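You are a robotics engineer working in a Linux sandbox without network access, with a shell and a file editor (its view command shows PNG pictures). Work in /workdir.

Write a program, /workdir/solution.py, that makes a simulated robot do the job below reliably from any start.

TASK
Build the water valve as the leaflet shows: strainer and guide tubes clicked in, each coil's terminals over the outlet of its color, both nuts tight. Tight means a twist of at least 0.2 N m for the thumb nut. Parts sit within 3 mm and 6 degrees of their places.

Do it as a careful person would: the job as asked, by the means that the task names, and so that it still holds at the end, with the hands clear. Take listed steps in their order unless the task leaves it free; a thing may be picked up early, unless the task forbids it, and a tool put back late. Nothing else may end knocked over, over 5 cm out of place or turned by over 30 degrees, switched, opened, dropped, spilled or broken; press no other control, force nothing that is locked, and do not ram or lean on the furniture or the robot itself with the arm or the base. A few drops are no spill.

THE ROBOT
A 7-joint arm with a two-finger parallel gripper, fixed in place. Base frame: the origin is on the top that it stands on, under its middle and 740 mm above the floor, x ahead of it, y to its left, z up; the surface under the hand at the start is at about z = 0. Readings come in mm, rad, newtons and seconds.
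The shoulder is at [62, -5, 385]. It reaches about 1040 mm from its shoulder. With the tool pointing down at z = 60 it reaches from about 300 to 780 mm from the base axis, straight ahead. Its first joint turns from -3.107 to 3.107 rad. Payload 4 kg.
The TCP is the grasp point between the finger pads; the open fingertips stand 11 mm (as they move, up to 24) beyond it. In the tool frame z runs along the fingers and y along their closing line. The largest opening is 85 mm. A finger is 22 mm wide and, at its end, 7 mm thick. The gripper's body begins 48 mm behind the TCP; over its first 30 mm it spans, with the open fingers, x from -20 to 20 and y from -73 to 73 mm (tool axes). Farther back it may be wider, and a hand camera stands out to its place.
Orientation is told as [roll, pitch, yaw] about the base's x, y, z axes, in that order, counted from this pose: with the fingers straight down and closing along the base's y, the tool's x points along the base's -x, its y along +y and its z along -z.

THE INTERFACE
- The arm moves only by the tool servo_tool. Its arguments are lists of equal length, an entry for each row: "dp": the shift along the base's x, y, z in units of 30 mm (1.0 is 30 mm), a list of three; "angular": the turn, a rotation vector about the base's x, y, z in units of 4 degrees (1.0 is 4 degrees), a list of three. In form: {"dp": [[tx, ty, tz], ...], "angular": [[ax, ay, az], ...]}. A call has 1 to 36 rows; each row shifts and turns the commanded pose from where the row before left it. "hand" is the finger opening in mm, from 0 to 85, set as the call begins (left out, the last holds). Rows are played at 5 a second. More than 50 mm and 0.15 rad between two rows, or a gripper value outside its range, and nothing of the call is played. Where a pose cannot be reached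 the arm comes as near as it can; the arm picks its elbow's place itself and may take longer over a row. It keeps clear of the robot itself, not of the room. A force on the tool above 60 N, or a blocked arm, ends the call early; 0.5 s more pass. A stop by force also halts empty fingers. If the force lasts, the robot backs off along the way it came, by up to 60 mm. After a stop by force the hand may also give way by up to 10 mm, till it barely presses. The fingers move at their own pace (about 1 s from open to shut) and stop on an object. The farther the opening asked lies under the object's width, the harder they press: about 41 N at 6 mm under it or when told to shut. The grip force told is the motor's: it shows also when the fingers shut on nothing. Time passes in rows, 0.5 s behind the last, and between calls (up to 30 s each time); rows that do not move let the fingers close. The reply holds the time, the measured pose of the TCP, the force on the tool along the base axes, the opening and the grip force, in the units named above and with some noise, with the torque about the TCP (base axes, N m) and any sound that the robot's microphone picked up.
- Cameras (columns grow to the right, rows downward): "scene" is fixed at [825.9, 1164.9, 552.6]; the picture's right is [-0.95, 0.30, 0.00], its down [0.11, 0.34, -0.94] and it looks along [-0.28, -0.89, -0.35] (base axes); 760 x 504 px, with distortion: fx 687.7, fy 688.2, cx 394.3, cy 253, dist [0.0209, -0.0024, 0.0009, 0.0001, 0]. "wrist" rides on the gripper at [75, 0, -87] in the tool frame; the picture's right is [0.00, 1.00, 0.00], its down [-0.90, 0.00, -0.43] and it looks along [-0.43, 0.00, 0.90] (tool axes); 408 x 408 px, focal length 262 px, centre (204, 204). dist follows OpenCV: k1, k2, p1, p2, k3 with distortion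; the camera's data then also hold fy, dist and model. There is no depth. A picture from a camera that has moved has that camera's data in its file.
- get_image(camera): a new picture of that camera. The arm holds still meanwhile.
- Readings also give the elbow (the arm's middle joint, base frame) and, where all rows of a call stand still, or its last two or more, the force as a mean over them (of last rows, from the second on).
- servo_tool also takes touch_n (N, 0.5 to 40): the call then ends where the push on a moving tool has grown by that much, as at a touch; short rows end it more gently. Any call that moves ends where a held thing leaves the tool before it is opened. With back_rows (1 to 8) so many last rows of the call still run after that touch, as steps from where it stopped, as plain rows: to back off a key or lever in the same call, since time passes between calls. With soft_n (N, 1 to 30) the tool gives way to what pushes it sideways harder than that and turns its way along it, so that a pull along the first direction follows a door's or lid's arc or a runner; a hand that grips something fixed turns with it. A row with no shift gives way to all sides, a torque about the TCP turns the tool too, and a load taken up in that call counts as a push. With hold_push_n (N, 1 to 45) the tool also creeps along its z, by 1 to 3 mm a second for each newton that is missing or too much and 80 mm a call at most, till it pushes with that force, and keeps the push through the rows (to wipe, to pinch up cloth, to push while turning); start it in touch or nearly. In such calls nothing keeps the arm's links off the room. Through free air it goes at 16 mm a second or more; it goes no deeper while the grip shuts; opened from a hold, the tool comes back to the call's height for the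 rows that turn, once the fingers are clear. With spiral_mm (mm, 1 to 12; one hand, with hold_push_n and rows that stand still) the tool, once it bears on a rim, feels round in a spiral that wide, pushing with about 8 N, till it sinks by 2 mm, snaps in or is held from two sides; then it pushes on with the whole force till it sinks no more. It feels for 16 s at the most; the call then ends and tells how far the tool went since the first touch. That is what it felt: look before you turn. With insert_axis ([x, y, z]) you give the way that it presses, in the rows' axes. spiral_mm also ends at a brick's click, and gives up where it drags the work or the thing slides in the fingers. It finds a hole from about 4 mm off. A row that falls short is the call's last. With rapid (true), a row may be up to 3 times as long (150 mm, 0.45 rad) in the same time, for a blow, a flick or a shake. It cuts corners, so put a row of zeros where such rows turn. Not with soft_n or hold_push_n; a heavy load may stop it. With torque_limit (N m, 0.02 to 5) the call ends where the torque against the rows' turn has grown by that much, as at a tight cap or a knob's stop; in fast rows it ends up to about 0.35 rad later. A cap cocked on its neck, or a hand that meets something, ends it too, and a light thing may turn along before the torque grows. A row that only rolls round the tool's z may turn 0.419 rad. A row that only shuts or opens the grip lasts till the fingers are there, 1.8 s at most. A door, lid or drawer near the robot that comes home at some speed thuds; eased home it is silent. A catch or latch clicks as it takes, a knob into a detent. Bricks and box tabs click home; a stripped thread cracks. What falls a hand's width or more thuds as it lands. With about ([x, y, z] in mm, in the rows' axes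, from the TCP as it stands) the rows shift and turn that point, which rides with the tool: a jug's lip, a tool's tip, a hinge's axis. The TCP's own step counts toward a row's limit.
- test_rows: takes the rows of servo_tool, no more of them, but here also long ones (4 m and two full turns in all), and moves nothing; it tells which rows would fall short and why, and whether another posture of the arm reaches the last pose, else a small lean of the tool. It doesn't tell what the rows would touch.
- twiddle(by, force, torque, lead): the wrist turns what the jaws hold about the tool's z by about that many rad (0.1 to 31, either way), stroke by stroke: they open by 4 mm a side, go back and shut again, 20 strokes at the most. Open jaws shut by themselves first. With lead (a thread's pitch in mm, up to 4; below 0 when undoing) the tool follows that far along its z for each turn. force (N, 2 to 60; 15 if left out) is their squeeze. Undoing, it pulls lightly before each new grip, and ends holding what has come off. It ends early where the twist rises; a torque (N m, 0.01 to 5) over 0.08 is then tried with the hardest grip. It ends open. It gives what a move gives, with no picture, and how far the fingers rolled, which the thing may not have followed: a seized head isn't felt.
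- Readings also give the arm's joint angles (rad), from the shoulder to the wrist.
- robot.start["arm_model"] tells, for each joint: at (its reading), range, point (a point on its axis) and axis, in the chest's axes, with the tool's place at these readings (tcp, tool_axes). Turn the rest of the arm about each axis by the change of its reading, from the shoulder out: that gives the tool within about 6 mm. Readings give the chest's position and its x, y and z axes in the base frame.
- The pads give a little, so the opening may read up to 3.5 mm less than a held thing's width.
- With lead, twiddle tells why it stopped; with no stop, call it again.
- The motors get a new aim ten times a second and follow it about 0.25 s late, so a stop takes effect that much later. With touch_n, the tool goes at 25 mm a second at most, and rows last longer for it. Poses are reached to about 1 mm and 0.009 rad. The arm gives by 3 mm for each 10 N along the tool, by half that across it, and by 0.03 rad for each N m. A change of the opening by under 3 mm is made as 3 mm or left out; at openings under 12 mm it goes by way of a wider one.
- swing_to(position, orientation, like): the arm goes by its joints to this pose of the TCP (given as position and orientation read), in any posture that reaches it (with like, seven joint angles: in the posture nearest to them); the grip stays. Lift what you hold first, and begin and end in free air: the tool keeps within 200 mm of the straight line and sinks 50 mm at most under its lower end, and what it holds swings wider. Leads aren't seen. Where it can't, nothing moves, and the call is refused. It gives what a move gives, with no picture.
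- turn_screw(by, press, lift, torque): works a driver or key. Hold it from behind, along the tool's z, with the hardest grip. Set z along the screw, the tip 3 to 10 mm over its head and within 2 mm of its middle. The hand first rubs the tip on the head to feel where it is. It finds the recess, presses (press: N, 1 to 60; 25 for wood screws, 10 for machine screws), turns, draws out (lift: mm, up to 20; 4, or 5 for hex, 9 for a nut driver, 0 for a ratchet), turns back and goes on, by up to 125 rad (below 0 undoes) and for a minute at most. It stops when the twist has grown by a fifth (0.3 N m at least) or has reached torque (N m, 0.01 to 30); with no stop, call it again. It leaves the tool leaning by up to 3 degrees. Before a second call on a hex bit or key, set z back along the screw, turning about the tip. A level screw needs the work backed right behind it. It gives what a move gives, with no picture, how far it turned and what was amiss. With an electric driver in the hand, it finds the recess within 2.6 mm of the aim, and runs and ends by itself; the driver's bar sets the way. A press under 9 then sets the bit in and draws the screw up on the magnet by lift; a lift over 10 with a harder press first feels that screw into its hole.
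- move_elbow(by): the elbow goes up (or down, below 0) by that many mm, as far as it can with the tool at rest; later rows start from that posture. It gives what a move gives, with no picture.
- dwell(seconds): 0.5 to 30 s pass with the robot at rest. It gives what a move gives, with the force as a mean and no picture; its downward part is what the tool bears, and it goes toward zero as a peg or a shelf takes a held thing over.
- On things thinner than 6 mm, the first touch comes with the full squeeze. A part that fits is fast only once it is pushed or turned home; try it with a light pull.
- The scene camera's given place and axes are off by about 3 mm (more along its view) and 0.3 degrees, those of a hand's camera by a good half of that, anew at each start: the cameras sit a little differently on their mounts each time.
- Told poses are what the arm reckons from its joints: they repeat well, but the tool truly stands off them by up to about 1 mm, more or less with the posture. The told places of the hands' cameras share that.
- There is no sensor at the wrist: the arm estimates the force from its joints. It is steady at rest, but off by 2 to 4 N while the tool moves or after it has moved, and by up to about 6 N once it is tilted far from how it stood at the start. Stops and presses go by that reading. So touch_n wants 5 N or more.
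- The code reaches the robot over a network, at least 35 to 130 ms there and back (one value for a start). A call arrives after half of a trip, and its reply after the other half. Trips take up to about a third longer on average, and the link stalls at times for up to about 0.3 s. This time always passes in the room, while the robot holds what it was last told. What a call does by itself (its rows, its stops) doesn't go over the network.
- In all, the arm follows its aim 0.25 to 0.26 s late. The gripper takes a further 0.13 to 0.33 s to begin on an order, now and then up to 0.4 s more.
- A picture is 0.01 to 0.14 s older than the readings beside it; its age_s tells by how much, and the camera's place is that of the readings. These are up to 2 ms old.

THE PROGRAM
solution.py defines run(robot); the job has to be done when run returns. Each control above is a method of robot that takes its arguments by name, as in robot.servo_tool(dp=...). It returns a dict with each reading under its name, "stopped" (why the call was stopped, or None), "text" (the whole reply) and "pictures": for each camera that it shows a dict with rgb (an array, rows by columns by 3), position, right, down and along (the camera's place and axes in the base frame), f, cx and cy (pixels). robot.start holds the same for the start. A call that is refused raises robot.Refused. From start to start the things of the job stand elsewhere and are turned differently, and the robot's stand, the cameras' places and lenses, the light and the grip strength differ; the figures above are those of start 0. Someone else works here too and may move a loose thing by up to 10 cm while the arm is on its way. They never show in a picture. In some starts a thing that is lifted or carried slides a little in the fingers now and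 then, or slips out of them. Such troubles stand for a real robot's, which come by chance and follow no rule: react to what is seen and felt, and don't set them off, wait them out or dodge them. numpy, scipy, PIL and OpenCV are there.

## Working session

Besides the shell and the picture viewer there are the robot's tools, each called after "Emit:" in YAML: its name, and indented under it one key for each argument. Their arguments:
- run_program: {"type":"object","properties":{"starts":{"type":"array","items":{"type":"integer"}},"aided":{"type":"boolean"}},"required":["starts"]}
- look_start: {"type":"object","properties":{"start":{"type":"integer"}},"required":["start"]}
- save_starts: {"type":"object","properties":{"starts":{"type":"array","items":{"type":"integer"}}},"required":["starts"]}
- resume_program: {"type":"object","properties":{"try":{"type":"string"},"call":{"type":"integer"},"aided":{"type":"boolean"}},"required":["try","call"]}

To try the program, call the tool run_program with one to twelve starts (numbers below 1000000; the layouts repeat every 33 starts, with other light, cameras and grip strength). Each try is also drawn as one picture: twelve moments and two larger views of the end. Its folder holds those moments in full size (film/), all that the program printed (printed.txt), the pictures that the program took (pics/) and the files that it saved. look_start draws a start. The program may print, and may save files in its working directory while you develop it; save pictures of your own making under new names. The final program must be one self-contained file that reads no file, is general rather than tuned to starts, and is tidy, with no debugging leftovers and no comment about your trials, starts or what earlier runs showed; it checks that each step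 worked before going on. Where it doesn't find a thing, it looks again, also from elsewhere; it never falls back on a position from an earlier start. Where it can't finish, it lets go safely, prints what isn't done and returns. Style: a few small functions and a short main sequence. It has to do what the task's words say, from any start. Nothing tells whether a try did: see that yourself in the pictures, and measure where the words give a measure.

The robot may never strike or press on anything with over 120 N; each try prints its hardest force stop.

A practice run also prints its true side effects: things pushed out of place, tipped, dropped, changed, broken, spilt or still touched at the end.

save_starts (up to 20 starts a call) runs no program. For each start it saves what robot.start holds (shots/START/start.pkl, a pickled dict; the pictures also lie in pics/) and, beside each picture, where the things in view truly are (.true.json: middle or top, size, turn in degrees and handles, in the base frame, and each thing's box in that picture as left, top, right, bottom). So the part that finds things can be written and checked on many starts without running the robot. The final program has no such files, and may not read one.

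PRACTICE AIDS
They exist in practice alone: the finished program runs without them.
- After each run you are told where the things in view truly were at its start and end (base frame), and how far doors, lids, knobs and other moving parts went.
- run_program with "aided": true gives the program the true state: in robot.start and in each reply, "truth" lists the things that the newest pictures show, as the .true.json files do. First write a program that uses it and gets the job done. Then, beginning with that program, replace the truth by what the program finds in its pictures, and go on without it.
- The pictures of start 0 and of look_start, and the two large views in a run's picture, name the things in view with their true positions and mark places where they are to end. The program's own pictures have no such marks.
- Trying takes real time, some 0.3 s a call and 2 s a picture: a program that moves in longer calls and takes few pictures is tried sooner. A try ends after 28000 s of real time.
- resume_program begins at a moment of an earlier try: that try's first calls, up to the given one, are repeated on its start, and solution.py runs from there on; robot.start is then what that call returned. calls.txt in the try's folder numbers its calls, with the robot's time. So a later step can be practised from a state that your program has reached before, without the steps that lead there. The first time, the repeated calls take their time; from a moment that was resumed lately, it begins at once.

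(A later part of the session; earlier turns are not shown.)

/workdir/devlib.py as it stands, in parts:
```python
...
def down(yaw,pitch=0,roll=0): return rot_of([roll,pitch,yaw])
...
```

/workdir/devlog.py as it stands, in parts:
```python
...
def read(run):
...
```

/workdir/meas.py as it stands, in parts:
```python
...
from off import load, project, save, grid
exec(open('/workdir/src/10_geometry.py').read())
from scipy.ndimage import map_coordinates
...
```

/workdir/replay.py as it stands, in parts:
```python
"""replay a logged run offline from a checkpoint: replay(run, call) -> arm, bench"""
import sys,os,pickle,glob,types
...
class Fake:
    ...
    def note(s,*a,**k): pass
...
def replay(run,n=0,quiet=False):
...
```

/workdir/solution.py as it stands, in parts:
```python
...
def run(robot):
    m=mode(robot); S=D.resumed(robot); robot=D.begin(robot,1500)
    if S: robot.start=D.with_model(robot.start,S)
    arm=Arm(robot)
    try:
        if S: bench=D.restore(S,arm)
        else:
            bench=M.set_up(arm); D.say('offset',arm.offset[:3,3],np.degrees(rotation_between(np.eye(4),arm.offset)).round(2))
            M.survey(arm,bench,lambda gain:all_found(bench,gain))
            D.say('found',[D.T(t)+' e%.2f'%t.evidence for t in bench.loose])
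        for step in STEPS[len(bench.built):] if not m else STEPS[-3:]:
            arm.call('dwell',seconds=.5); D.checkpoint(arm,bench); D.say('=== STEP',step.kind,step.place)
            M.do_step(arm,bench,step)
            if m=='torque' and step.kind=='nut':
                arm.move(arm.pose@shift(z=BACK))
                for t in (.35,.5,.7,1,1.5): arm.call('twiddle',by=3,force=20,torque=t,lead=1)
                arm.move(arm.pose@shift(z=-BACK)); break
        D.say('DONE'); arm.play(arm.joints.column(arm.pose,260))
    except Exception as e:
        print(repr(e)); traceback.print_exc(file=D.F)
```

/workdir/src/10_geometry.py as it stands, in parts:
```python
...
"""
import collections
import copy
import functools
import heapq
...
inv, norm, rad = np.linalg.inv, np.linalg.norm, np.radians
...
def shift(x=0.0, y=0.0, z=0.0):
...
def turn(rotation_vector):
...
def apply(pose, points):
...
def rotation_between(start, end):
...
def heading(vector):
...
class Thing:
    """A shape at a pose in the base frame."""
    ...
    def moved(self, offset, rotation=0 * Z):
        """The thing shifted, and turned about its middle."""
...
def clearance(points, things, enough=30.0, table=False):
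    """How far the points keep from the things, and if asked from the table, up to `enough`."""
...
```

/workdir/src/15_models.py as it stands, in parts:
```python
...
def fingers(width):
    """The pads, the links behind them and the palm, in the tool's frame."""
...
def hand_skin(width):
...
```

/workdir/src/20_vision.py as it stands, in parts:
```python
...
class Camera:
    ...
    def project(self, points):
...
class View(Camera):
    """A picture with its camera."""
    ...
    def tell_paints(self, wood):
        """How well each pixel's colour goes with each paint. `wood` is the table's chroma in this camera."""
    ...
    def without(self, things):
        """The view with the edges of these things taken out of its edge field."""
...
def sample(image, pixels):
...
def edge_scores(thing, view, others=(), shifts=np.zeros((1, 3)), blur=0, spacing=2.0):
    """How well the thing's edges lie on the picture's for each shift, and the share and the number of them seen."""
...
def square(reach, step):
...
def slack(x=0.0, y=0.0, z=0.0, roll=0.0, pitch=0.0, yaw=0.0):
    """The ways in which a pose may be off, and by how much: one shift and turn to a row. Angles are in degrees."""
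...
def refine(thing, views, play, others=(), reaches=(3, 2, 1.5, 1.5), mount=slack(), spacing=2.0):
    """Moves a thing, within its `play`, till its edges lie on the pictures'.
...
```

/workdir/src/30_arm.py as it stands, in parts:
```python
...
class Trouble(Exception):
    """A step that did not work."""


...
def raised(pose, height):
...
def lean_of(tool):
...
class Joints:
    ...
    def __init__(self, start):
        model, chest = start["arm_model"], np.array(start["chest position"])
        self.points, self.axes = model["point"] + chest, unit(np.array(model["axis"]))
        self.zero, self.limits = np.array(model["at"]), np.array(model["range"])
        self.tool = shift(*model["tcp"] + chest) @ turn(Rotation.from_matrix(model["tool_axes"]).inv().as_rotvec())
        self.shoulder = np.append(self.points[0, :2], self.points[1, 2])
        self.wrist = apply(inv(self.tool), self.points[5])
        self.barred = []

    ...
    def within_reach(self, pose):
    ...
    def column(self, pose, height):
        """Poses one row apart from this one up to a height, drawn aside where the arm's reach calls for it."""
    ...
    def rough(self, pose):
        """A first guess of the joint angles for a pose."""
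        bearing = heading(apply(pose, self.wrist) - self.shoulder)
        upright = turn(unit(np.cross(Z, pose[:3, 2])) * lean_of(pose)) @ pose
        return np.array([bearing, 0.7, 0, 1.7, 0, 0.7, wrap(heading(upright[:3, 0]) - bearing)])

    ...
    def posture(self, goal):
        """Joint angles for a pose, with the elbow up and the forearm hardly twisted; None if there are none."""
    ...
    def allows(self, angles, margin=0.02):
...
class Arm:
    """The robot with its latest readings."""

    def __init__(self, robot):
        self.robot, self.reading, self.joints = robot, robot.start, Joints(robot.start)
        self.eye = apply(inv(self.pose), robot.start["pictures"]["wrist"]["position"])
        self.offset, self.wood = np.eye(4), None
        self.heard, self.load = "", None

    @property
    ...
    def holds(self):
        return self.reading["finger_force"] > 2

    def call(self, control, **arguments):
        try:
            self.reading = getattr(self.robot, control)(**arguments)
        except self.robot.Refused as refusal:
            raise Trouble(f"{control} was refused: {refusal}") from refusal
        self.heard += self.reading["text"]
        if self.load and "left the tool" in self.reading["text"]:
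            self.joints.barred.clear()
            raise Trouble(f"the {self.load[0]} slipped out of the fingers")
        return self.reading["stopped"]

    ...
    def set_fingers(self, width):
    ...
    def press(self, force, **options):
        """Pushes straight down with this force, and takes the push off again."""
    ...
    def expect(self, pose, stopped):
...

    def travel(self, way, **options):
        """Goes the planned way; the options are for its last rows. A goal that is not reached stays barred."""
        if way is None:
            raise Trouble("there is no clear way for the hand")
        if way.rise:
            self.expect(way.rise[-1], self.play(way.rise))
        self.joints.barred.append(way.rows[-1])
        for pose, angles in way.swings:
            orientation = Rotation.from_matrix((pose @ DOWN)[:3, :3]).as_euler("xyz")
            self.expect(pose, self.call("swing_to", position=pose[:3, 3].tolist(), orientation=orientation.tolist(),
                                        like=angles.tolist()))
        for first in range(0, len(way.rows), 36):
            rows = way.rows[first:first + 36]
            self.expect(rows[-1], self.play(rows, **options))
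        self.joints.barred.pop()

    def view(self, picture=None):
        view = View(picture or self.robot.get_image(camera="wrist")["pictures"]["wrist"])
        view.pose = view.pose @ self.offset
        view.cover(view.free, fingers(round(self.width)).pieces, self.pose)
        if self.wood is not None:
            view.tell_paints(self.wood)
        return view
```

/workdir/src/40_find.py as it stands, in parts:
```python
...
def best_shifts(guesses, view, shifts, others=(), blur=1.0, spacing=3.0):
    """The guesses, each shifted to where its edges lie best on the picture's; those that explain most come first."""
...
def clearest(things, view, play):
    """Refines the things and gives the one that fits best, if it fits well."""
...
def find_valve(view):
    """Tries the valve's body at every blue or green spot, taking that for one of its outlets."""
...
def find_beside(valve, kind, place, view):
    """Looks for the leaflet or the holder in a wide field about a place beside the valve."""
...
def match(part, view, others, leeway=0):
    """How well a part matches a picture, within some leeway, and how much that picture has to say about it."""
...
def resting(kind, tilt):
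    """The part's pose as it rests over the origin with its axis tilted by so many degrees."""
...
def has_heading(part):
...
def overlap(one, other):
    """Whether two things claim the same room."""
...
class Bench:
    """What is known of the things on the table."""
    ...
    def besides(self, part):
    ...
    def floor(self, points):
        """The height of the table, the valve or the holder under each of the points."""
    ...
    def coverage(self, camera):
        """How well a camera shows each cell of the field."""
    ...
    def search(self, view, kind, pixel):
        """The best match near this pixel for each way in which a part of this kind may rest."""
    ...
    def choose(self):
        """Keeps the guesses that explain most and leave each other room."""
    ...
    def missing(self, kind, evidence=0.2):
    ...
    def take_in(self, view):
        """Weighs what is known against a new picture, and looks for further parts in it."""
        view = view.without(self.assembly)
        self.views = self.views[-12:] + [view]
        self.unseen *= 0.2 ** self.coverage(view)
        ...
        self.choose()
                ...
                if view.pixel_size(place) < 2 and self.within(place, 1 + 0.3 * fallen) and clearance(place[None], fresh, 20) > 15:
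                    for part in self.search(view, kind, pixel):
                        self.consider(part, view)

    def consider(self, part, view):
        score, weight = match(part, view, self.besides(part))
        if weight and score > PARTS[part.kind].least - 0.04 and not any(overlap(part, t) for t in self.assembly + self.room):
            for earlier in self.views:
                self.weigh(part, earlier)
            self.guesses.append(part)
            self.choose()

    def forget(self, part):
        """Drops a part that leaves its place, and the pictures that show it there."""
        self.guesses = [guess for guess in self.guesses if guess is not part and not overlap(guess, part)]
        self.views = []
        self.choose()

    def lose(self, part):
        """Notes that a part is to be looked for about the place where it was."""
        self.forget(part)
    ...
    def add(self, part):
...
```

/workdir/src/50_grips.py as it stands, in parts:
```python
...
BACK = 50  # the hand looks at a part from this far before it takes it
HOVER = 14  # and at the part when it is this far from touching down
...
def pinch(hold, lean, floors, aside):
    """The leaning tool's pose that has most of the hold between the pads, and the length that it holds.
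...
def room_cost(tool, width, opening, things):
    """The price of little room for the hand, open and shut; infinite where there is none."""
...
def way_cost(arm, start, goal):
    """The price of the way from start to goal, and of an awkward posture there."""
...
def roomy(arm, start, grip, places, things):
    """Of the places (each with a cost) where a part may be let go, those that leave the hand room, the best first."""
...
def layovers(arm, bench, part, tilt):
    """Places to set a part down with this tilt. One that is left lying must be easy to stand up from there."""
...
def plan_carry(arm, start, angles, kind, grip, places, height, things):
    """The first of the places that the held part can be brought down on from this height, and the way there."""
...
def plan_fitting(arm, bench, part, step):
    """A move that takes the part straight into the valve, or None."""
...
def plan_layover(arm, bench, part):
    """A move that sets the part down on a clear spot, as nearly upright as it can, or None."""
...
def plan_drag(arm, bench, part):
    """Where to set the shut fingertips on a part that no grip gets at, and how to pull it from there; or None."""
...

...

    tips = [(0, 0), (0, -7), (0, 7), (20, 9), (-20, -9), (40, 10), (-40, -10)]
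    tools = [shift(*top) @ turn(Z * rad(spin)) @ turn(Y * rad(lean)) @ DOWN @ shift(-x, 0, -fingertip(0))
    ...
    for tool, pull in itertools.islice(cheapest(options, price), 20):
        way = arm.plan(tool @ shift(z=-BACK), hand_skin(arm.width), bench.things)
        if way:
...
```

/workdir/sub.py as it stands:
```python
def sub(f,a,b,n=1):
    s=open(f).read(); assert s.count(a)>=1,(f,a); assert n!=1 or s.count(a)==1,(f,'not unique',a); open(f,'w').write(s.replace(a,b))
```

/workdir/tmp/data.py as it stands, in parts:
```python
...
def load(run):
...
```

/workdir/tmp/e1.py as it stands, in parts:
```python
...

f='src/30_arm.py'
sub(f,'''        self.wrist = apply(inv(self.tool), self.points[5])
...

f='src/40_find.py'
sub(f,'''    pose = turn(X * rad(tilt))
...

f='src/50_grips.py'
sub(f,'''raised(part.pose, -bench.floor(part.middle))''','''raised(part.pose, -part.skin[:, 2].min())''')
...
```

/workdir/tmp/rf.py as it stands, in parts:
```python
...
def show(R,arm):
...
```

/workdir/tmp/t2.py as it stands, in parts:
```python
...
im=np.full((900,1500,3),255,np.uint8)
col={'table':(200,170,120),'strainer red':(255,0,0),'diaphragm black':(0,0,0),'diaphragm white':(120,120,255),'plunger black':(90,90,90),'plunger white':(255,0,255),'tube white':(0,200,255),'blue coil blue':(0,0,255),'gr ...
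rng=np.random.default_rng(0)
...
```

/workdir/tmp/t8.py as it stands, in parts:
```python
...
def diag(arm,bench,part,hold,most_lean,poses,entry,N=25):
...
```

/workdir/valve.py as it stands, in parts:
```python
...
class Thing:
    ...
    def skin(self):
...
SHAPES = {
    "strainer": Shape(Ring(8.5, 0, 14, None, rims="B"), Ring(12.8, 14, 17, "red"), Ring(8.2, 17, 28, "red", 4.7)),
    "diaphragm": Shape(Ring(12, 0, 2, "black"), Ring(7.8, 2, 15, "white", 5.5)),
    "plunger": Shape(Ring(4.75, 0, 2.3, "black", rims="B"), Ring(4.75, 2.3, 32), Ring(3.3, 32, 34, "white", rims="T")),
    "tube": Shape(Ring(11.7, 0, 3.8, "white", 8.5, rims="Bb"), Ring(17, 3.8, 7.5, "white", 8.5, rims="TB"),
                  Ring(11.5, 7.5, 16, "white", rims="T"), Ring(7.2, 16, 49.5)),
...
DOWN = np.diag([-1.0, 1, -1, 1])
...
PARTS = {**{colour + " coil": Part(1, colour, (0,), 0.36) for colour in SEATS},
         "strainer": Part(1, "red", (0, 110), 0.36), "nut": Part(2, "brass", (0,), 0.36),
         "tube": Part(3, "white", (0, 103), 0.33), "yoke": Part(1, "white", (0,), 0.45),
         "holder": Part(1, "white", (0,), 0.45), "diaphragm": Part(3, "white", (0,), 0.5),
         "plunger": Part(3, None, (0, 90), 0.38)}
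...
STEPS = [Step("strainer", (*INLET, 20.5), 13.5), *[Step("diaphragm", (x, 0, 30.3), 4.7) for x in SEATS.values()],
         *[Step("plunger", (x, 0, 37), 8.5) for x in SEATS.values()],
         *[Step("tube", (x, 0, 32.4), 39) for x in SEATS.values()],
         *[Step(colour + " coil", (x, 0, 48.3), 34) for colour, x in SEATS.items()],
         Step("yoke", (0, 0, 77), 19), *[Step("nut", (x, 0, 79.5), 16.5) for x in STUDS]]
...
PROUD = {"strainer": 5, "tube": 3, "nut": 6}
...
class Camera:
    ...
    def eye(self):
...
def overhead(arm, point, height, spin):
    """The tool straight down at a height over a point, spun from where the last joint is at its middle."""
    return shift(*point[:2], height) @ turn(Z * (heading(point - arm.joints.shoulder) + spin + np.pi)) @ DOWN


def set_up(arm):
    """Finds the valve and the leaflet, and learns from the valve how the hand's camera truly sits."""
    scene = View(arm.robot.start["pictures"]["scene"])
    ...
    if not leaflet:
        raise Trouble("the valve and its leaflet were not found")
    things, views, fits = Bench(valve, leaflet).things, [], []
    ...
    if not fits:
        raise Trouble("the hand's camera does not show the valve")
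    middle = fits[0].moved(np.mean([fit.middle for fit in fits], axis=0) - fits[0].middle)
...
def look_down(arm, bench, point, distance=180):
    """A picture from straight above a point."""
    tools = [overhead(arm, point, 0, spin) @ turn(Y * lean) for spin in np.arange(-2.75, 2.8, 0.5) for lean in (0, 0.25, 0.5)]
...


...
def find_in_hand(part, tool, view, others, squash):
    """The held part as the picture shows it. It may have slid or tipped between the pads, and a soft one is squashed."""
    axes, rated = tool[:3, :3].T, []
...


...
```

```bash
cd /workdir; cat > tmp/e2.py <<'E'
from sub import sub
sub('src/50_grips.py','(20, 9), (-20, -9), (40, 10), (-40, -10)]','(20, -9), (-20, 9), (40, -10), (-40, 10)]')
f='src/30_arm.py'
sub(f,'''        if self.load and "left the tool" in self.reading["text"]:
            self.joints.barred.clear()
            raise Trouble(f"the {self.load[0]} slipped out of the fingers")
''','''        if self.load and ("left the tool" in self.reading["text"] or not self.holds):
            self.dropped, self.load = self.held, None
            raise Trouble(f"the {self.dropped.kind} slipped out of the fingers")
''')
sub(f,'''self.heard, self.load = "", None''','''self.heard, self.load, self.dropped = "", None, None''')
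sub(f,'''        return self.reading["finger_force"] > 2
''','''        return self.reading["finger_force"] > 1.5

    @property
    def held(self):
        kind, grip = self.load
        return Thing(kind, self.pose @ inv(grip.tool))
''')
sub(f,'''"""The robot with its latest readings."""''','''"""The robot with its latest readings. `load` is the kind of part that it holds, and the grip."""''')
s=open(f).read(); a=s.index('        self.joints.barred.append(way'); b=s.index('    def view(self, picture')
s=s[:a]+'''        try:
            for pose, angles in way.swings:
                orientation = Rotation.from_matrix((pose @ DOWN)[:3, :3]).as_euler("xyz").tolist()
                self.expect(pose, self.call("swing_to", position=pose[:3, 3].tolist(), orientation=orientation, like=angles.tolist()))
            for first in range(0, len(way.rows), 36):
                rows = way.rows[first:first + 36]
                self.expect(rows[-1], self.play(rows, **options))
        except Trouble:
            self.joints.barred += [] if self.dropped else way.rows[-1:]
            raise

    def rise(self, height):
        if height > self.pose[2, 3]:
            self.play(self.joints.column(self.pose, height))

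'''+s[b:]
open(f,'w').write(s)
E
python tmp/e2.py
cat > src/60_survey.py <<'E'


# ---------------------------------------------------------------- looking round

def overhead(arm, point, height, spin):
    """The tool straight down at a height over a point, spun from where the last joint is at its middle."""
    return shift(*point[:2], height) @ turn(Z * (heading(point - arm.joints.shoulder) + spin + np.pi)) @ DOWN


def go_to_any(arm, poses, things, **options):
    """Takes the empty hand to the first of the poses that it can get to."""
    arm.travel(next(filter(None, (arm.plan(pose, hand_skin(85), things) for pose in poses)), None), **options)


def wide_views(arm):
    """Pictures of the whole table: the fixed camera's and the hand's, at first from where it is and then from elsewhere."""
    yield View(arm.robot.start["pictures"]["scene"])
    yield arm.view(arm.robot.start["pictures"]["wrist"])
    for bearing in rad([0, 35, -35, -70, 65]):
        point = arm.joints.shoulder + apply(turn(Z * bearing), X * 370)
        with contextlib.suppress(Trouble):
            go_to_any(arm, [overhead(arm, point, 350, spin) for spin in (2.6, -2.6)], [Thing("mast", np.eye(4))])
        yield View(arm.robot.get_image(camera="scene")["pictures"]["scene"])
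        yield arm.view()


def find_room(arm):
    """The valve and the leaflet, roughly."""
    valve = None
    for view in wide_views(arm):
        valve = find_valve(view) or valve
        leaflet = valve and find_beside(valve, "leaflet", (0, 195), view)
        if leaflet:
            return valve, leaflet
    raise Hopeless("the valve and its leaflet were not found")


def set_up(arm):
    """Finds the valve and the leaflet, and learns from the valve how the hand's camera truly sits."""
    valve, leaflet = find_room(arm)
    things, views, fits = Bench(valve, leaflet).things, [], []
    away = valve.middle - arm.joints.shoulder
    over = arm.joints.shoulder + away * max(1, 280 / norm(away[:2]))
    for spin in np.array([2, 0, -2, -1, 1]) * np.sign(arm.angles[6]):
        if len(fits) < 3:
            with contextlib.suppress(Trouble):
                go_to_any(arm, [overhead(arm, over, height, spin) for height in (150, 200)], things)
                views.append(arm.view())
                guesses = best_shifts([valve.moved(0, Z * yaw) for yaw in rad([-2, 0, 2])], views[-1], square(16, 1.5))
                fits += filter(None, [clearest(guesses[:2], views[-1], slack(5, 5, yaw=3))])
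    if not fits:
        raise Hopeless("the hand's camera does not show the valve")
    middle = fits[0].moved(np.mean([fit.middle for fit in fits], axis=0) - fits[0].middle)
    close, arm.offset = refine(middle, views, slack(10, 10, yaw=3), reaches=(5, 3, 2, 1.5, 1.5, 1.5),
                               mount=slack(2, 2, 2, 0.3, 0.3, 0.3))
    bench = Bench(close, Thing("leaflet", close.pose @ inv(valve.pose) @ leaflet.pose))
    views = [view.at(view.pose @ arm.offset) for view in views]
    table = [bench.cells[(bench.coverage(view) > 0.5) & (bench.floor(bench.cells) == 0)] * (1, 1, 0) for view in views]
    arm.wood = np.median(np.vstack([sample(view.chroma, view.project(points)) for view, points in zip(views, table)]), 0)
    for view in views:
        view.tell_paints(arm.wood)
        bench.take_in(view)
    return bench


def survey(arm, bench, done):
    """Takes pictures where most of the field is still unseen, till `done`, which is told how much the next would show."""
    poses = [overhead(arm, point, 230 if near > 300 else 140, spin)
             for point, near in zip(bench.cells[::5], bench.near[::5]) for spin in np.arange(-2.5, 2.6, 1)]
    poses = [pose for pose in poses if arm.joints.within_reach(pose)
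             and clearance(apply(pose, hand_skin(85)[::5]), bench.assembly + bench.room) > 25]
    view = arm.view()
    bench.take_in(view)
    camera = inv(arm.pose) @ view.pose
    gains = np.array([bench.coverage(view.at(pose @ camera)) for pose in poses])
    for _ in range(16):
        gain = gains @ bench.unseen
        if done(gain.max()):
            return
        best = np.argsort(-gain / [1 + way_cost(arm, arm.pose, pose) for pose in poses])[:60]
        with contextlib.suppress(Trouble):
            go_to_any(arm, [poses[i] for i in best], bench.things, hand=85.0)
        bench.take_in(arm.view())


def all_found(bench, gain):
    return gain < 3 or gain < 14 and all(bench.missing(kind, 0.06) <= 0 for kind in PARTS)


def look_down(arm, bench, point):
    """A picture from straight above a point."""
    tools = [overhead(arm, point, 0, spin) @ turn(Y * lean) for spin in np.arange(-2.75, 2.8, 0.5) for lean in (0, 0.25, 0.5)]
    tools = [shift(*point + Z * 180 - apply(tool, arm.eye)) @ tool for tool in tools]
    go_to_any(arm, sorted(filter(arm.joints.within_reach, tools), key=lambda tool: way_cost(arm, arm.pose, tool)), bench.things)
    return arm.view()


def side_views(arm, bench, point):
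    """Close pictures of a point of the valve, from one side after another."""
    for spin in np.array([2.4, 0.8, -0.8, -2.4]) * np.sign(arm.angles[6]):
        tools = [overhead(arm, point, height, spin) @ turn(Y * lean) for height in (135, 180) for lean in (0, 0.3, -0.3)]
        with contextlib.suppress(Trouble):
            go_to_any(arm, filter(arm.joints.within_reach, tools), bench.things, hand=85.0)
            yield arm.view()


def relocate(bench, part, view, yaws=range(-12, 13, 4)):
    """The part as a close picture shows it, or None where it is not about its place."""
    others = bench.besides(part)
    view = view.without([thing for thing in bench.assembly if thing is not part])
    guesses = [part.moved(0, Z * yaw) for yaw in rad(yaws if has_heading(part) else [0])]
    guesses = best_shifts(guesses, view, square(9, 1), others)[:2]
    plays = [(slack(2, 2, 2, 5, 5, 5), 0.06)] + [(slack(2, 2, 0.3, yaw=4 * has_heading(part)), 0)] * (part.tilt < 0.02)
    fits = [(refine(guess, [view], play, others)[0], doubt) for guess in guesses for play, doubt in plays]
    if part.kind in bench.fallen:
        fits += [(fit, 0.1) for fit in bench.search(view, part.kind, view.project(part.middle))
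                 if not any(overlap(fit, thing) for thing in bench.assembly if thing is not part)]
    rated = [(match(fit, view, others)[0], doubt, fit) for fit, doubt in fits]
    score, _, found = max(rated, key=lambda entry: entry[0] - entry[1], default=(0, 0, None))
    return found if score > 0.7 * PARTS[part.kind].least else None


def find_in_hand(bench, part, tool, view, squash):
    """The held part as the picture shows it. It may have slid or tipped between the pads, and a soft one is squashed."""
    axes, rated, view = tool[:3, :3].T, [], view.without(bench.assembly)
    pinched = inv(part.pose) @ tool @ np.diag([1, squash, 1, 1]) @ inv(tool) @ part.pose
    slides = np.array([(x, 0, z) for x in np.arange(-5, 5.1, 0.5) for z in range(-2, 9, 2)])
    for pitch in range(-15, 16, 3):
        guess = Thing(part.kind, part.pose @ pinched).moved(0, axes[1] * rad(pitch))
        scores, _, count = edge_scores(guess, view, bench.things, slides @ axes)
        scores = scores - (abs(slides) @ (0.15, 0, 0.2) + 0.2 * abs(pitch)) / np.sqrt(count + 1)
        rated.append((scores.max(), guess.moved(slides[scores.argmax()] @ axes)))
    play = np.vstack([slack(0.7, 0.3, 0.3, 0.3, 0.7) @ np.kron(np.eye(2), axes),
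                      np.append(0 * Z, part.pose[:3, 2] * (0.1 if "coil" in part.kind else 0.01 * has_heading(part)))])
    found = refine(max(rated, key=lambda pair: pair[0])[1], [view], play, bench.things, (5, 3, 2, 1.5, 1.5))[0]
    found, blur = Thing(part.kind, found.pose @ inv(pinched)), 0.5 + 4 * (1 - squash)
    return found.moved(-axes[0] * np.clip((found.middle - part.middle) @ axes[0], -blur, blur))
E
cat > src/70_work.py <<'E'


# ---------------------------------------------------------------- handling parts

def check_place(bench, part, view, **options):
    """Sets a part's pose right by a close picture. True if the part is there and has hardly moved."""
    found = relocate(bench, part, view, **options)
    same = found and norm(found.middle - part.middle) < 6 and norm(rotation_between(part.pose, found.pose)) < 0.25
    if found:
        bench.forget(part)
        part.pose = found.pose
        bench.add(part)
    else:
        print(f"the {part.kind} is not where it was seen")
        bench.lose(part)
    bench.take_in(view)
    return same


def approach(arm, bench, part, move):
    """Goes to the part and looks at it closely. True if it lies as the move was planned for."""
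    arm.travel(move.way, hand=move.grip.opening)
    return (check_place(bench, part, arm.view(), **{"yaws": [0]} if "coil" in part.kind else {})
            and room_cost(part.pose @ move.grip.take, move.grip.width, move.grip.opening, bench.besides(part)) < np.inf)


def take(arm, bench, part, grip):
    """Closes the fingers on the part, and notes the grip as it came out."""
    goal = part.pose @ grip.take
    arm.move(goal @ shift(z=12 - BACK))
    if arm.move(goal, touch_n=8):
        arm.move(raised(arm.pose, 1.5))
    off = inv(goal) @ arm.pose
    for _ in range(2 * (norm(off[:3, 3]) < 6)):
        arm.set_fingers(max(grip.width - 6, 0))
        if arm.holds and arm.width < grip.width + 2:
            off = inv(goal) @ arm.pose
            tool = grip.tool @ shift(off[0, 3], 0, off[2, 3]) @ turn(Y * rotation_between(np.eye(4), off)[1])
            arm.load = part.kind, grip._replace(tool=tool)
            return bench.forget(part)
    let_go(arm, grip)
    bench.lose(part)
    raise Trouble(f"the fingers did not close on the {part.kind}")


def let_go(arm, grip):
    arm.load = None
    arm.set_fingers(grip.width + 9)
    arm.move(arm.pose @ shift(z=-BACK))


def drag(arm, bench, part):
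    """Pulls a part out of a tight spot with the shut fingertips."""
    plan = plan_drag(arm, bench, part)
    if not plan:
        bench.lose(part)
        raise Trouble(f"there is no way to get at the {part.kind}")
    arm.travel(plan.way, hand=40.0)
    if check_place(bench, part, arm.view()):
        arm.move(plan.tool @ shift(z=-20), hand=0.0)
        arm.move(raised(plan.tool, 6))
        arm.move(raised(plan.tool, -5), touch_n=5)
        arm.move(raised(arm.pose, min(0.3 * (arm.reading["ft_force"][2] - 6), 0)))
        arm.move(shift(*plan.pull) @ arm.pose, touch_n=20)
        arm.move(raised(arm.pose, 8))
        arm.move(arm.pose @ shift(z=-BACK), hand=60.0)
        bench.forget(part)
        bench.lose(part.moved(plan.pull))
        bench.fallen.add(part.kind)


def carry(arm, bench, places, height):
    """Takes the held part to the best of the places, and stays this high over it. Gives that place."""
    options = itertools.islice(roomy(arm, arm.pose, arm.load[1], places, bench.things), 12)
    place, way = plan_carry(arm, arm.pose, arm.angles, *arm.load, options, height, bench.things) or (None, None)
    arm.travel(way)
    return place


def sight(arm, bench):
    """Learns from a picture how the part now sits in the fingers. Gives the picture."""
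    (kind, grip), view = arm.load, arm.view()
    part = find_in_hand(bench, arm.held, arm.pose, view, min(1, (arm.width + 1) / grip.width))
    arm.load = kind, grip._replace(tool=inv(part.pose) @ arm.pose)
    return view


def set_down(arm, bench, places):
    place = carry(arm, bench, places, HOVER)
    sight(arm, bench)
    kind, grip = arm.load
    goal = place @ grip.rest @ grip.tool
    arm.move(raised(goal, -3), touch_n=6)
    bench.add(Thing(kind, shift(*arm.pose[:2, 3] - goal[:2, 3]) @ place @ grip.rest))
    let_go(arm, grip)


# ---------------------------------------------------------------- building

def seat(arm, kind, goal):
    """Lowers the held part into its place. True if it went in, and with a snap where it has to click."""
    def above():
        return arm.pose[2, 3] - goal[2, 3] - PROUD.get(kind, 0)

    arm.heard = ""
    arm.move(raised(goal, -4 if kind == "plunger" else -1), touch_n=7)
    DEV("lowered", arm, goal)
    if above() > 2.5:
        arm.press(10, spiral_mm=2.5)
        DEV("spiral", arm, goal)
    if kind not in ("strainer", "tube") or above() > 2.5:
        return {"plunger": -2.8, "nut": -4}.get(kind, -6) < above() <= 2.5
    for options in ({}, {"spiral_mm": 2.5}, {}):
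        if "snap" not in arm.heard:
            arm.press(45, **options)
            DEV("pressed", arm, goal)
    return "snap" in arm.heard


def fit(arm, bench, step, places):
    """Puts the held part into the valve and looks whether it sits right. A nut that is held upright is not let go."""
    place = carry(arm, bench, places, step.entry + HOVER)
    for _ in range(3):
        view = sight(arm, bench)
        others = [arm.held, *bench.built.values(), *bench.loose]
        valve = refine(bench.valve, [view], slack(1.5, 1.5, 1, 0.2, 0.2, 0.3), others)[0]
        grip = arm.load[1]
        goal = valve.pose @ inv(bench.valve.pose) @ place @ grip.tool
        if room_cost(raised(goal, 3), grip.width, grip.width + 5, bench.things) == np.inf:
            raise Trouble(f"the {step.kind} has slid too far in the fingers")
        arm.move(raised(goal, step.entry + 3))
        if seat(arm, step.kind, goal):
            bench.built[step], arm.load = Thing(step.kind, place), None
            if step.kind != "nut" or lean_of(arm.pose) > 0.035:
                let_go(arm, grip)
            if step.kind not in PROUD:
                inspect(arm, bench, [step], [arm.view()])
            return
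        arm.move(raised(goal, step.entry + HOVER))
    raise Trouble(f"the {step.kind} does not go home")


def sits(part, found):
    """Whether a part was found at its place, with a margin on what the task allows."""
    rotation = rotation_between(part.pose, found.pose)
    return (norm(found.middle - part.middle) < 2.8 and found.tilt < rad(5)
            and (not has_heading(part) or abs(rotation[2]) < rad(3)))


def inspect(arm, bench, steps, views=()):
    """Looks whether the parts of these steps sit in their places. Those that don't count as loose again."""
    unseen = list(steps)
    for view in itertools.chain(views, side_views(arm, bench, bench.valve.middle)):
        for step in unseen[:]:
            found = relocate(bench, bench.built[step], view)
            if found:
                unseen.remove(step)
            if found and not sits(bench.built[step], found):
                print(f"the {bench.built.pop(step).kind} does not sit right")
                bench.add(found)
        if not unseen:
            break
    for step in unseen:
        print(f"the {step.kind} is not in its place")
        bench.lose(bench.built.pop(step))
        bench.fallen.add(step.kind)


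def uncovered(bench):
    """The steps whose parts sit loosely in the valve with nothing over them."""
    steps = [step for step in STEPS if step in bench.built]
    return [step for index, step in enumerate(steps) if step.kind not in PROUD and not any(
        later.place[0] == step.place[0] or "yoke" in (step.kind, later.kind) for later in steps[index + 1:])]


def best_arc(arm, bench, nut):
    """The longest run of tool poses that goes clockwise round the nut with reach and room."""
    hold, runs = HOLDS["nut"][0], []

    def usable(pose):
        return (arm.joints.within_reach(pose) and arm.joints.posture(pose) is not None
                and room_cost(pose, hold.width, hold.width + 12, bench.besides(nut)) < np.inf)

    for lean in rad([0, -20, 20, -30, 30]):
        tool = pinch(hold, lean, ((0, 0, 1, 0),), 0)[0]
        poses = [nut.pose @ turn(-Z * spin) @ tool for spin in rad(range(0, 720, 6))]
        runs += [list(run) for good, run in itertools.groupby(poses, usable) if good]
        if runs and not lean:
            break
    longest = max(runs, key=len, default=[])
    return longest[max(0, len(longest) // 2 - 12):][:24]


def turn_by_strokes(arm, arc):
    """Turns a nut with a leaning hand, to and fro along the arc. True once two strokes running have met the twist."""
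    width, stalled = HOLDS["nut"][0].width, False
    for stroke in range(600 // len(arc)):
        level = [raised(pose, PROUD["nut"] * max(0.5 - stroke * len(arc) / 720, 0)) for pose in arc]
        arm.move(level[0])
        arm.set_fingers(width - 6)
        stopped = arm.play([raised(pose, -0.02 * row) for row, pose in enumerate(level[1:])], level[0], torque_limit=TIGHT)
        reached = int(np.argmin([norm(rotation_between(arm.pose, pose)) for pose in arc]))
        DEV("stroke %d/%d M%s" % (reached, len(arc), arm.reading["moment"]), arm, level[reached])
        arm.set_fingers(width + 12)
        if stopped and stalled and reached < 6:
            return True
        stalled = stopped
        arm.play(level[reached::-1], level[reached])
    return False


def twiddle(arm):
    """Turns a nut with the wrist. True once the twist has risen."""
    for _ in range(4):
        if "twist" in (arm.call("twiddle", by=31, force=20, torque=TIGHT, lead=1) or ""):
            return True
    return False


def tighten(arm, bench, step):
    """Screws down a nut that sits on its stud, and looks whether it has run down. The hand may still be holding it."""
    nut = bench.built[step]
    if not arm.holds:
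        arc = best_arc(arm, bench, nut)
        if len(arc) < 4:
            raise Hopeless("there is no room to turn the nut")
        start = raised(arc[0] if lean_of(arc[0]) > 0.1 else arc[len(arc) // 2], PROUD["nut"] / 2)
        arm.travel(arm.plan(start @ shift(z=-BACK), hand_skin(36), bench.things), hand=36.0)
        arm.move(start)
    tight = twiddle(arm) if lean_of(arm.pose) < 0.1 else turn_by_strokes(arm, arc)
    arm.move(arm.pose @ shift(z=-BACK))
    view = arm.view()
    low, high = (match(nut.moved(Z * up), view, bench.besides(nut), leeway=1)[0] for up in (0, PROUD["nut"]))
    DEV("nut low %.2f high %.2f" % (low, high), arm)
    if not tight or low < high:
        raise Trouble("the nut is not tight yet")
    bench.tight.add(step)


def pick(arm, bench, kind):
    """The part of this kind to go for next: a clearly seen one near the valve. Lost parts are looked for first."""
    for _ in range(3):
        if bench.missing(kind, 0.06) > 0:
            survey(arm, bench, lambda gain: gain < 2 or bench.missing(kind, 0.06) <= 0)
        parts = [part for part in bench.loose if part.kind == kind]
        if parts:
            return min(parts, key=lambda part: (-min(part.evidence, 0.1), norm(part.middle - bench.valve.middle)))
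        bench.fallen.add(kind)
        bench.unseen += 0.5
    raise Hopeless(f"no {kind} was found")


def advance(arm, bench, step):
    """Fits a part for the step, or sets it down or drags it so that it is easier to fit."""
    part = pick(arm, bench, step.kind)
    if "coil" in part.kind:
        check_place(bench, part, look_down(arm, bench, part.middle), yaws=range(0, 360, 4))
    if part not in bench.loose:
        return
    fitting = plan_fitting(arm, bench, part, step)
    move = fitting or plan_layover(arm, bench, part)
    if not move:
        drag(arm, bench, part)
    elif approach(arm, bench, part, move):
        take(arm, bench, part, move.grip)
        if fitting:
            fit(arm, bench, step, move.places)
        else:
            set_down(arm, bench, move.places)


def free_hand(arm, bench):
    """Sets down what the hand still holds, or notes where to look for what it has lost."""
    if arm.load:
        part = arm.held
        set_down(arm, bench, list(layovers(arm, bench, part, 0)) if part.tilt < 0.6 else level_spots(bench, part))
    if arm.dropped:
        bench.lose(arm.dropped)
        bench.fallen.add(arm.dropped.kind)
        arm.dropped = None
        arm.rise(arm.pose[2, 3] + 50)


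def recover(arm, bench, step):
    """After a mishap: frees the hand, and if it was near the valve, looks what still sits there."""
    near = norm((arm.pose[:3, 3] - bench.valve.middle)[:2]) < 140
    free_hand(arm, bench)
    if near and uncovered(bench):
        inspect(arm, bench, uncovered(bench))


def open_steps(bench):
    return [step for step in STEPS if step not in bench.built or step.kind == "nut" and step not in bench.tight]


def build(arm, bench):
    """Works on the first step that is not done, till all are or one of them has had too many goes."""
    goes, shaken = collections.Counter(), False
    while open_steps(bench):
        step = open_steps(bench)[0]
        DEV(step, arm, bench)
        goes[step] += 1
        if goes[step] > 20:
            raise Hopeless(f"the {step.kind} could not be fitted")
        try:
            if shaken:
                recover(arm, bench, step)
            elif step in bench.built:
                tighten(arm, bench, step)
            else:
                advance(arm, bench, step)
            shaken = False
        except Trouble as trouble:
            print(trouble)
            shaken = True
E
cat > src/80_main.py <<'E'


def withdraw(arm, bench):
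    """Leaves the hand empty and well above the table."""
    with contextlib.suppress(Trouble):
        if bench:
            free_hand(arm, bench)
    with contextlib.suppress(Trouble):
        arm.load = None
        arm.set_fingers(min(arm.width + 12, 85))
        arm.rise(230)


def run(robot):
    arm, bench = Arm(robot), None
    try:
        bench = set_up(arm)
        survey(arm, bench, lambda gain: all_found(bench, gain))
        build(arm, bench)
    except (Trouble, Hopeless) as trouble:
        print(trouble)
    withdraw(arm, bench)
    left = open_steps(bench) if bench else STEPS
    print("not done: " + ", ".join(step.kind for step in left) if left else "the valve is built")
E
python - <<'E'
from sub import sub
sub('src/10_geometry.py','import collections\n','import collections\nimport contextlib\n')
sub('src/30_arm.py','''    """A step that did not work."""
''','''    """Something did not work, and may be tried again."""


class Hopeless(Exception):
    """The job can't be finished."""
''')
E
```

```text
(no output)
```

```bash
cd /workdir; cat > tmp/e3.py <<'E'
from sub import sub
f='src/70_work.py'
sub(f,'''        part = arm.held
        set_down(arm, bench, list(layovers(arm, bench, part, 0)) if part.tilt < 0.6 else level_spots(bench, part))
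''','''        set_down(arm, bench, list(layovers(arm, bench, arm.held, 0)))
''')
sub(f,'goes[step] > 20','goes[step] > 25')
sub(f,'recover(arm, bench, step):','recover(arm, bench):')
sub(f,'recover(arm, bench, step)\n','recover(arm, bench)\n')
s=open(f).read(); a=s.index('    off = inv(goal) @ arm.pose\n    for _'); b=s.index('def let_go')
s=s[:a]+'''    arrived = norm(arm.pose[:3, 3] - goal[:3, 3]) < 6
    for _ in range(2):
        if arrived and not arm.holds:
            arm.set_fingers(max(grip.width - 6, 0))
    if not arm.holds or arm.width > grip.width + 2:
        let_go(arm, grip)
        bench.lose(part)
        raise Trouble(f"the fingers did not close on the {part.kind}")
    off = inv(goal) @ arm.pose
    tool = grip.tool @ shift(off[0, 3], 0, off[2, 3]) @ turn(Y * rotation_between(np.eye(4), off)[1])
    arm.load = part.kind, grip._replace(tool=tool)
    bench.forget(part)


'''+s[b:]
open(f,'w').write(s)
sub(f,'''    arm.travel(plan.way, hand=40.0)
    if check_place(bench, part, arm.view()):
        arm.move(plan.tool @ shift(z=-20), hand=0.0)
        arm.move(raised(plan.tool, 6))
        arm.move(raised(plan.tool, -5), touch_n=5)
''','''    arm.travel(plan.way, hand=30)
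    before = part.middle
    if check_place(bench, part, arm.view()):
        tool = shift(*part.middle - before) @ plan.tool
        arm.set_fingers(0)
        arm.move(raised(tool, 8))
        arm.move(raised(tool, -5), touch_n=5)
''')
sub(f,'arm.move(arm.pose @ shift(z=-BACK), hand=60.0)','arm.move(arm.pose @ shift(z=-BACK))')
sub(f,'hand=36.0','hand=36')
sub('src/50_grips.py','way = arm.plan(tool @ shift(z=-BACK), hand_skin(arm.width), bench.things)','way = arm.plan(tool @ shift(z=-BACK), hand_skin(30), bench.things)')

f='src/30_arm.py'
s=open(f).read(); a=s.index('    def travel(self'); b=s.index('    def rise(self')
s=s[:a]+'''    def travel(self, way, hand=None):
        """Goes the planned way. The fingers narrow to `hand` as it begins, or widen to it as it ends."""
        if way is None:
            raise Trouble("there is no clear way for the hand")
        opening = {"hand": float(hand)} if hand else {}
        narrows = hand and hand < self.width - 3
        if way.rise or narrows:
            self.play(way.rise or [self.pose], **opening if narrows else {})
        try:
            for pose, angles in way.swings:
                orientation = Rotation.from_matrix((pose @ DOWN)[:3, :3]).as_euler("xyz").tolist()
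                self.expect(pose, self.call("swing_to", position=pose[:3, 3].tolist(), orientation=orientation, like=angles.tolist()))
            for first in range(0, len(way.rows), 36):
                rows = way.rows[first:first + 36]
                self.expect(rows[-1], self.play(rows, **opening))
        except Trouble:
            self.joints.barred += [] if self.dropped else way.rows[-1:]
            raise

'''+s[b:]
open(f,'w').write(s)
sub(f,'''            self.play(way.rise or [self.pose], **opening if narrows else {})
''','''            rows = way.rise or [self.pose]
            self.expect(rows[-1], self.play(rows, **opening if narrows else {}))
''')

f='src/60_survey.py'
sub(f,'''def go_to_any(arm, poses, things, **options):
    """Takes the empty hand to the first of the poses that it can get to."""
    arm.travel(next(filter(None, (arm.plan(pose, hand_skin(85), things) for pose in poses)), None), **options)
''','''def go_to_any(arm, poses, things):
    """Takes the empty hand to the first of the poses that it can get to, and opens it wide there."""
    ways = (arm.plan(pose, hand_skin(arm.width), things) for pose in poses
            if arm.joints.within_reach(pose) and clearance(apply(pose, hand_skin(85)), things) > 12)
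    arm.travel(next(filter(None, ways), None), hand=85)
''')
sub(f,'for i in best], bench.things, hand=85.0)','for i in best], bench.things)')
sub(f,'sorted(filter(arm.joints.within_reach, tools), key','sorted(tools, key')
sub(f,'go_to_any(arm, filter(arm.joints.within_reach, tools), bench.things, hand=85.0)','go_to_any(arm, tools, bench.things)')

f='src/40_find.py'
sub(f,'''                    for part in self.search(view, kind, pixel):
                        self.consider(part, view)

    def consider(self, part, view):
        score, weight = match(part, view, self.besides(part))
        if weight and score > PARTS[part.kind].least - 0.04 and not any(overlap(part, t) for t in self.assembly + self.room):
''','''                    for part in self.search(view, kind, pixel):
                        if not any(overlap(part, thing) for thing in self.assembly + self.room):
                            self.consider(part, view)
            if fallen and self.missing(kind) > 0:
                self.try_seats(kind, view)

    def try_seats(self, kind, view):
        """Looks whether a part has fallen right into an empty place of its kind."""
        for step in STEPS:
            if step.kind == kind and step not in self.built:
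                part = Thing(kind, raised(self.valve.pose @ shift(*step.place), PROUD.get(kind, 0)))
                guesses = [part.moved(0, Z * yaw) for yaw in rad(range(0, 360 if "coil" in kind else 1, 10))]
                for guess in best_shifts(guesses, view, square(1, 1), self.assembly)[:1]:
                    self.consider(guess, view)

    def consider(self, part, view):
        score, weight = match(part, view, self.besides(part))
        if weight and score > PARTS[part.kind].least - 0.04:
''')
f='src/80_main.py'
sub(f,'''        arm.load = None
        arm.set_fingers''','''        if arm.load:
            arm.move(raised(arm.pose, -arm.held.skin[:, 2].min()), touch_n=6)
        arm.load = None
        arm.set_fingers''')
E
python tmp/e3.py; ./build.sh 2>&1 || bash build.sh
cat > dev.py <<'E'
"""dev harness: logging, checkpoints, resume"""
import sys,time,pickle,os,traceback,glob,types,copy
import valve as M
from valve import *
import devlog
np.set_printoptions(suppress=True,linewidth=200,precision=1)
STD=('time','position','orientation','ft_force','moment','width','finger_force','joint angles','elbow','chest position','chest axes','mean force',"joints allow a turn about the tool's z of")
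R=None; F=None; last_step=None; BENCH=None
def say(*a):
    print('[%d %.0fs]'%(R.n,R.time),*a,file=F,flush=True)
def extra(r): return ' / '.join(l for l in r.get('text','').split('\n') if l.split(':')[0] not in STD)
class Robot(devlog.Logged):
    time=0; truth=()
    def _put(s,name,kw,r):
        super()._put(name,kw,r); s.time=r.get('time',s.time); s.truth=r.get('truth',s.truth)
        if R and name!='get_image' and (extra(r) or r.get('stopped')): say('   ',name,{k:v for k,v in kw.items() if k not in('dp','angular','like','position','orientation')},'->',extra(r).split('; the commanded')[0][:400])
def DEV(tag,arm,seated=None):
    global last_step,BENCH
    if isinstance(tag,Step):
        BENCH=seated
        if tag!=last_step: say('=== STEP',tag.kind,tag.place)
        if not arm.load and not arm.dropped and not arm.holds and (tag!=last_step or seated.fallen):
            arm.call('dwell',seconds=.5); checkpoint(arm,seated)
        last_step=tag; return
    e=(arm.pose[:3,3]-seated[:3,3]) if seated is not None else ''
    say(tag,e,np.degrees(rotation_between(seated,arm.pose)) if seated is not None else '','F',arm.reading['ft_force'],'w',arm.width,arm.reading['finger_force'])
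M.DEV=DEV
def T(t): return '%s%s t%.0f'%(t.kind,t.middle.round(0),np.degrees(t.tilt)) if t is not None else None
def wrapf(name,after):
    f=getattr(M,name)
    def g(*a,**k):
        t0=time.time(); r=f(*a,**k)
        try: after(r,time.time()-t0,*a,**k)
        except Exception: traceback.print_exc(file=F)
        return r
    setattr(M,name,g)
def state(arm,bench):
    return dict(offset=arm.offset,eye=arm.eye,valve=bench.valve.pose,leaflet=bench.room[0].pose,wood=arm.wood,unseen=bench.unseen,fallen=set(bench.fallen),tight=[STEPS.index(s) for s in bench.tight],
        built=[(t.kind,t.pose) for t in bench.built.values()],steps=[STEPS.index(s) for s in bench.built],guesses=[(t.kind,t.pose,t.evidence) for t in bench.guesses])
def restore(S,arm):
    arm.offset=S['offset']; b=Bench(Thing('valve',S['valve']),Thing('leaflet',S['leaflet'])); arm.wood=S['wood']
    b.unseen=S['unseen'].copy() if 'unseen' in S and len(S['unseen'])==len(b.unseen) else b.unseen*.05
    b.fallen=set(S.get('fallen',())); b.tight={STEPS[i] for i in S.get('tight',())}
    b.built={STEPS[i]:Thing(*t) for i,t in zip(S.get('steps',range(99)),S['built'])}
    for k,p,e in S['guesses']: t=Thing(k,p); t.evidence=e; b.guesses.append(t)
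    b.choose(); return b
def hooks():
    import devhooks; devhooks.install(sys.modules[__name__])
def begin(robot,limit=900):
    global R,F
    F=open('dev.txt','w'); R=Robot(robot,limit); M.print=lambda *a: say('PRINT',*a); hooks(); return R
def resumed(robot):
    """the checkpoint that fits this start, if it is a resumed one"""
    st=robot.start
    if st.get('time',0)<1: return None
    C=[(norm(np.array(S['position'])-st['position'])+abs(S['time']-st['time'])/8+100*abs(np.array(S['q'])-st['joint angles']).max(),f,S) for f in glob.glob('/workdir/runs/*/ck_*.pkl') for S in [pickle.load(open(f,'rb'))]]
    d,f,S=min(C,key=lambda c:c[0]); print('checkpoint',f[14:],round(d,1))
    if d>12: raise SystemExit('no checkpoint')
    return S
def with_model(st,S):
    pose=shift(*st['position'])@turn(Rotation.from_euler('xyz',st['orientation']).as_rotvec())@DOWN
    return {**st,**S['model'],'pictures':{'wrist':{'position':apply(pose,S.get('eye',(75,0,-87)))}}}
def checkpoint(arm,bench):
    S=state(arm,bench); S.update(position=arm.reading['position'],q=arm.angles,time=arm.reading['time'],model={k:R.start[k] for k in('arm_model','chest position')})
    if not isinstance(R,devlog.Logged): return
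    pickle.dump(S,open('ck_%04d.pkl'%R.n,'wb'))
E
cat > devhooks.py <<'E'
from valve import *
def install(D):
    say,T,M=D.say,D.T,D.M
    def true(part):
        c=[t for t in getattr(D.R,'truth',()) if part.kind.split()[-1] in t['name'] and (part.kind[-4:]!='coil' or part.kind==t['name']) and 'centre' in t]
        t=min(c,key=lambda t:norm(part.middle-t['centre']),default=None)
        return '' if t is None else '| true %s t%s'%((t['centre']-part.middle).round(0),t.get('tilt'))
    def reloc(r,dt,bench,part,view,**k):
        D.R.note('relocate',kind=part.kind,before=part.pose,after=None if r is None else r.pose,cam=view.pose)
        say('relocate',T(part),'->',None if r is None else '%s %s t%.0f score %.2f'%((r.middle-part.middle).round(1),np.degrees(rotation_between(part.pose,r.pose)).round(0),np.degrees(r.tilt),match(r,view.without([t for t in bench.assembly if t is not part]),bench.besides(part))[0]),true(r or part))
    D.wrapf('relocate',reloc)
    def plan(r,dt,arm,bench,part,places,height,tilt=0,fitting=False):
        g=r and r.grip
        say('plan',T(part),'e%.2f'%part.evidence,'fit' if fitting else 'tilt%d'%tilt,'%.0fs'%dt,g and 'lean %.0f/%.0f w%.0f/%.0f tcp%s'%(np.degrees(lean_of(part.pose@g.take)),np.degrees(lean_of(g.rest@g.tool)),g.width,g.opening,g.tool[:3,3].round(0)))
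    D.wrapf('plan_move',plan)
    D.wrapf('plan_drag',lambda r,dt,arm,bench,part: say('drag',T(part),'valve frame',apply(inv(bench.valve.pose),part.middle).round(0),'%.0fs'%dt,r and ((r.pull@bench.valve.pose[:3,:3]).round(0),round(np.degrees(lean_of(r.tool))))))
    D.wrapf('survey',lambda r,dt,arm,bench,done: say('surveyed %.0fs'%dt,'missing',{k:bench.missing(k,.06) for k in PARTS if bench.missing(k,.06)},[T(p)+' e%.2f'%p.evidence for p in bench.loose if p.kind in bench.fallen]))
    def take(r,dt,arm,bench,part,grip): say('took',part.kind,'w',arm.width,'f',arm.reading['finger_force'],'off',(inv(part.pose@grip.take)@arm.pose)[:3,3].round(1))
    D.wrapf('take',take)
    f=M.sight
    def sight(arm,bench):
        kind,g=arm.load; view=f(arm,bench); tool=arm.load[1].tool; part=arm.held
        D.R.note('show',things=[(kind,part.pose)])
        say('sight',kind,'moved',(apply(inv(tool),SHAPES[kind].middle)-apply(inv(g.tool),SHAPES[kind].middle)).round(1),np.degrees(rotation_between(inv(g.tool),inv(tool))).round(1),'w',arm.width,'score %.2f'%match(part,view,bench.things)[0],true(part))
        return view
    M.sight=sight
    t0=M.Arm.travel
    def travel(arm,way,hand=None):
        if arm.load and way:
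            say('carry','swings %d top %.0f'%(len(way.swings),max(p[2,3] for p,_ in way.swings)) if way.swings else 'glide %d rows top %.0f'%(len(way.rows),max(p[2,3] for p in way.rows)))
            rng=getattr(D,'rng',None)
            if rng and not way.swings and D.drops.get(D.last_step,0)<1 and rng.random()<D.chance:
                D.drops[D.last_step]=1; n=len(way.rows); k=int(rng.integers(max(1,n-7),n)) if rng.random()<.5 else int(rng.integers(2,n))
                for i in range(0,k,36): arm.play(way.rows[i:min(k,i+36)])
                arm.dropped=arm.held; w=arm.width; arm.load=None
                say('TESTDROP',T(arm.dropped),'valve frame',apply(inv(D.BENCH.valve.pose),arm.dropped.middle).round(0))
                arm.play(way.rows[k:k+2] if k<n-4 else [arm.pose]*2,hand=min(85,w+16))
                raise Trouble('dropped for practice')
        return t0(arm,way,hand)
    M.Arm.travel=travel
E
cat > tmp/t8.py <<'E'
# offline planner test: every kind at every rest tilt
from replay import *
import time
R,arm,b=replay('017_start3',int(sorted(glob.glob('runs/017_start3/ck_*'))[0][-8:-4]),True)
rng=np.random.default_rng(1)
for kind in ('blue coil','strainer','nut','tube','diaphragm','plunger'):
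    for tilt in PARTS[kind].tilts:
        out=[]
        for i in range(3):
            while True:
                p=apply(b.valve.pose,[rng.uniform(-300,300),rng.uniform(-150,130),0])
                part=Thing(kind,shift(*p)@turn(Z*rng.uniform(0,6.3))@resting(kind,tilt)@turn(Z*rad(rng.choice([70,290,180]))))
                if clearance(part.skin,b.things)>20: break
            b.add(part); t=time.time(); step=[s for s in STEPS if s.kind==kind][0]
            m=plan_fitting(arm,b,part,step); tag='fit'
            if not m: m=plan_layover(arm,b,part); tag=m and 'to%.0f'%np.degrees(Thing(kind,m.grip.rest).tilt)
            w=m and plan_carry(arm,part.pose@m.grip.take,arm.joints.posture(part.pose@m.grip.take),kind,m.grip,itertools.islice(roomy(arm,part.pose@m.grip.take,m.grip,m.places,b.besides(part)),12),HOVER+(step.entry if tag=='fit' else 0),b.besides(part))
            out.append('r%d %s w%s %s %.0fs'%(norm(p),tag,m and m.grip.width,w and ('swing' if w[1].swings else 'glide%d'%len(w[1].rows)),time.time()-t)); b.forget(part)
        print(kind,tilt,out,flush=True)
E
PYTHONPATH=$PYTHONPATH:tmp timeout 550 python tmp/t8.py
```

```text
blue coil 0 ['r322 None wNone None 4s', 'r180 None wNone None 4s', 'r329 None wNone None 6s']
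blue coil 90 ['r434 None wNone None 8s', 'r347 None wNone None 13s', 'r580 None wNone None 7s']
blue coil 180 ['r188 None wNone None 5s', 'r573 None wNone None 5s', 'r272 None wNone None 4s']
strainer 0 ['r194 None wNone None 12s', 'r415 None wNone None 17s', 'r454 None wNone None 13s']
strainer 110 ['r429 None wNone None 5s', 'r466 None wNone None 5s', 'r201 None wNone None 7s']
strainer 73 ['r171 None wNone None 7s', 'r491 None wNone None 8s', 'r207 None wNone None 5s']
strainer 180 ['r278 None wNone None 5s', 'r496 None wNone None 6s', 'r499 None wNone None 5s']
nut 0 ['r371 None wNone None 18s', 'r275 None wNone None 12s', 'r493 None wNone None 8s']
nut 90 ['r290 None wNone None 7s', 'r442 None wNone None 7s', 'r286 None wNone None 8s']
nut 45 ['r438 None wNone None 4s', 'r247 None wNone None 8s', 'r305 None wNone None 6s']
nut 180 ['r295 None wNone None 8s', 'r273 None wNone None 8s', 'r315 None wNone None 6s']
tube 0 ['r203 None wNone None 11s', 'r414 None wNone None 8s', 'r408 None wNone None 8s']
tube 103 ['r259 None wNone None 8s', 'r254 None wNone None 12s', 'r313 None wNone None 10s']
tube 36 ['r276 None wNone None 4s', 'r295 None wNone None 3s', 'r405 None wNone None 5s']
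tube 180 ['r573 None wNone None 4s', 'r197 None wNone None 5s', 'r366 None wNone None 4s']
diaphragm 0 ['r412 None wNone None 12s', 'r353 None wNone None 15s', 'r208 None wNone None 11s']
diaphragm 108 ['r428 None wNone None 6s', 'r431 None wNone None 5s', 'r321 None wNone None 7s']
diaphragm 180 ['r292 None wNone None 5s', 'r432 None wNone None 5s', 'r498 None wNone None 5s']
plunger 0 ['r590 None wNone None 10s', 'r435 None wNone None 11s', 'r336 None wNone None 13s']
plunger 90 ['r498 None wNone None 6s', 'r331 None wNone None 5s', 'r352 None wNone None 9s']
```

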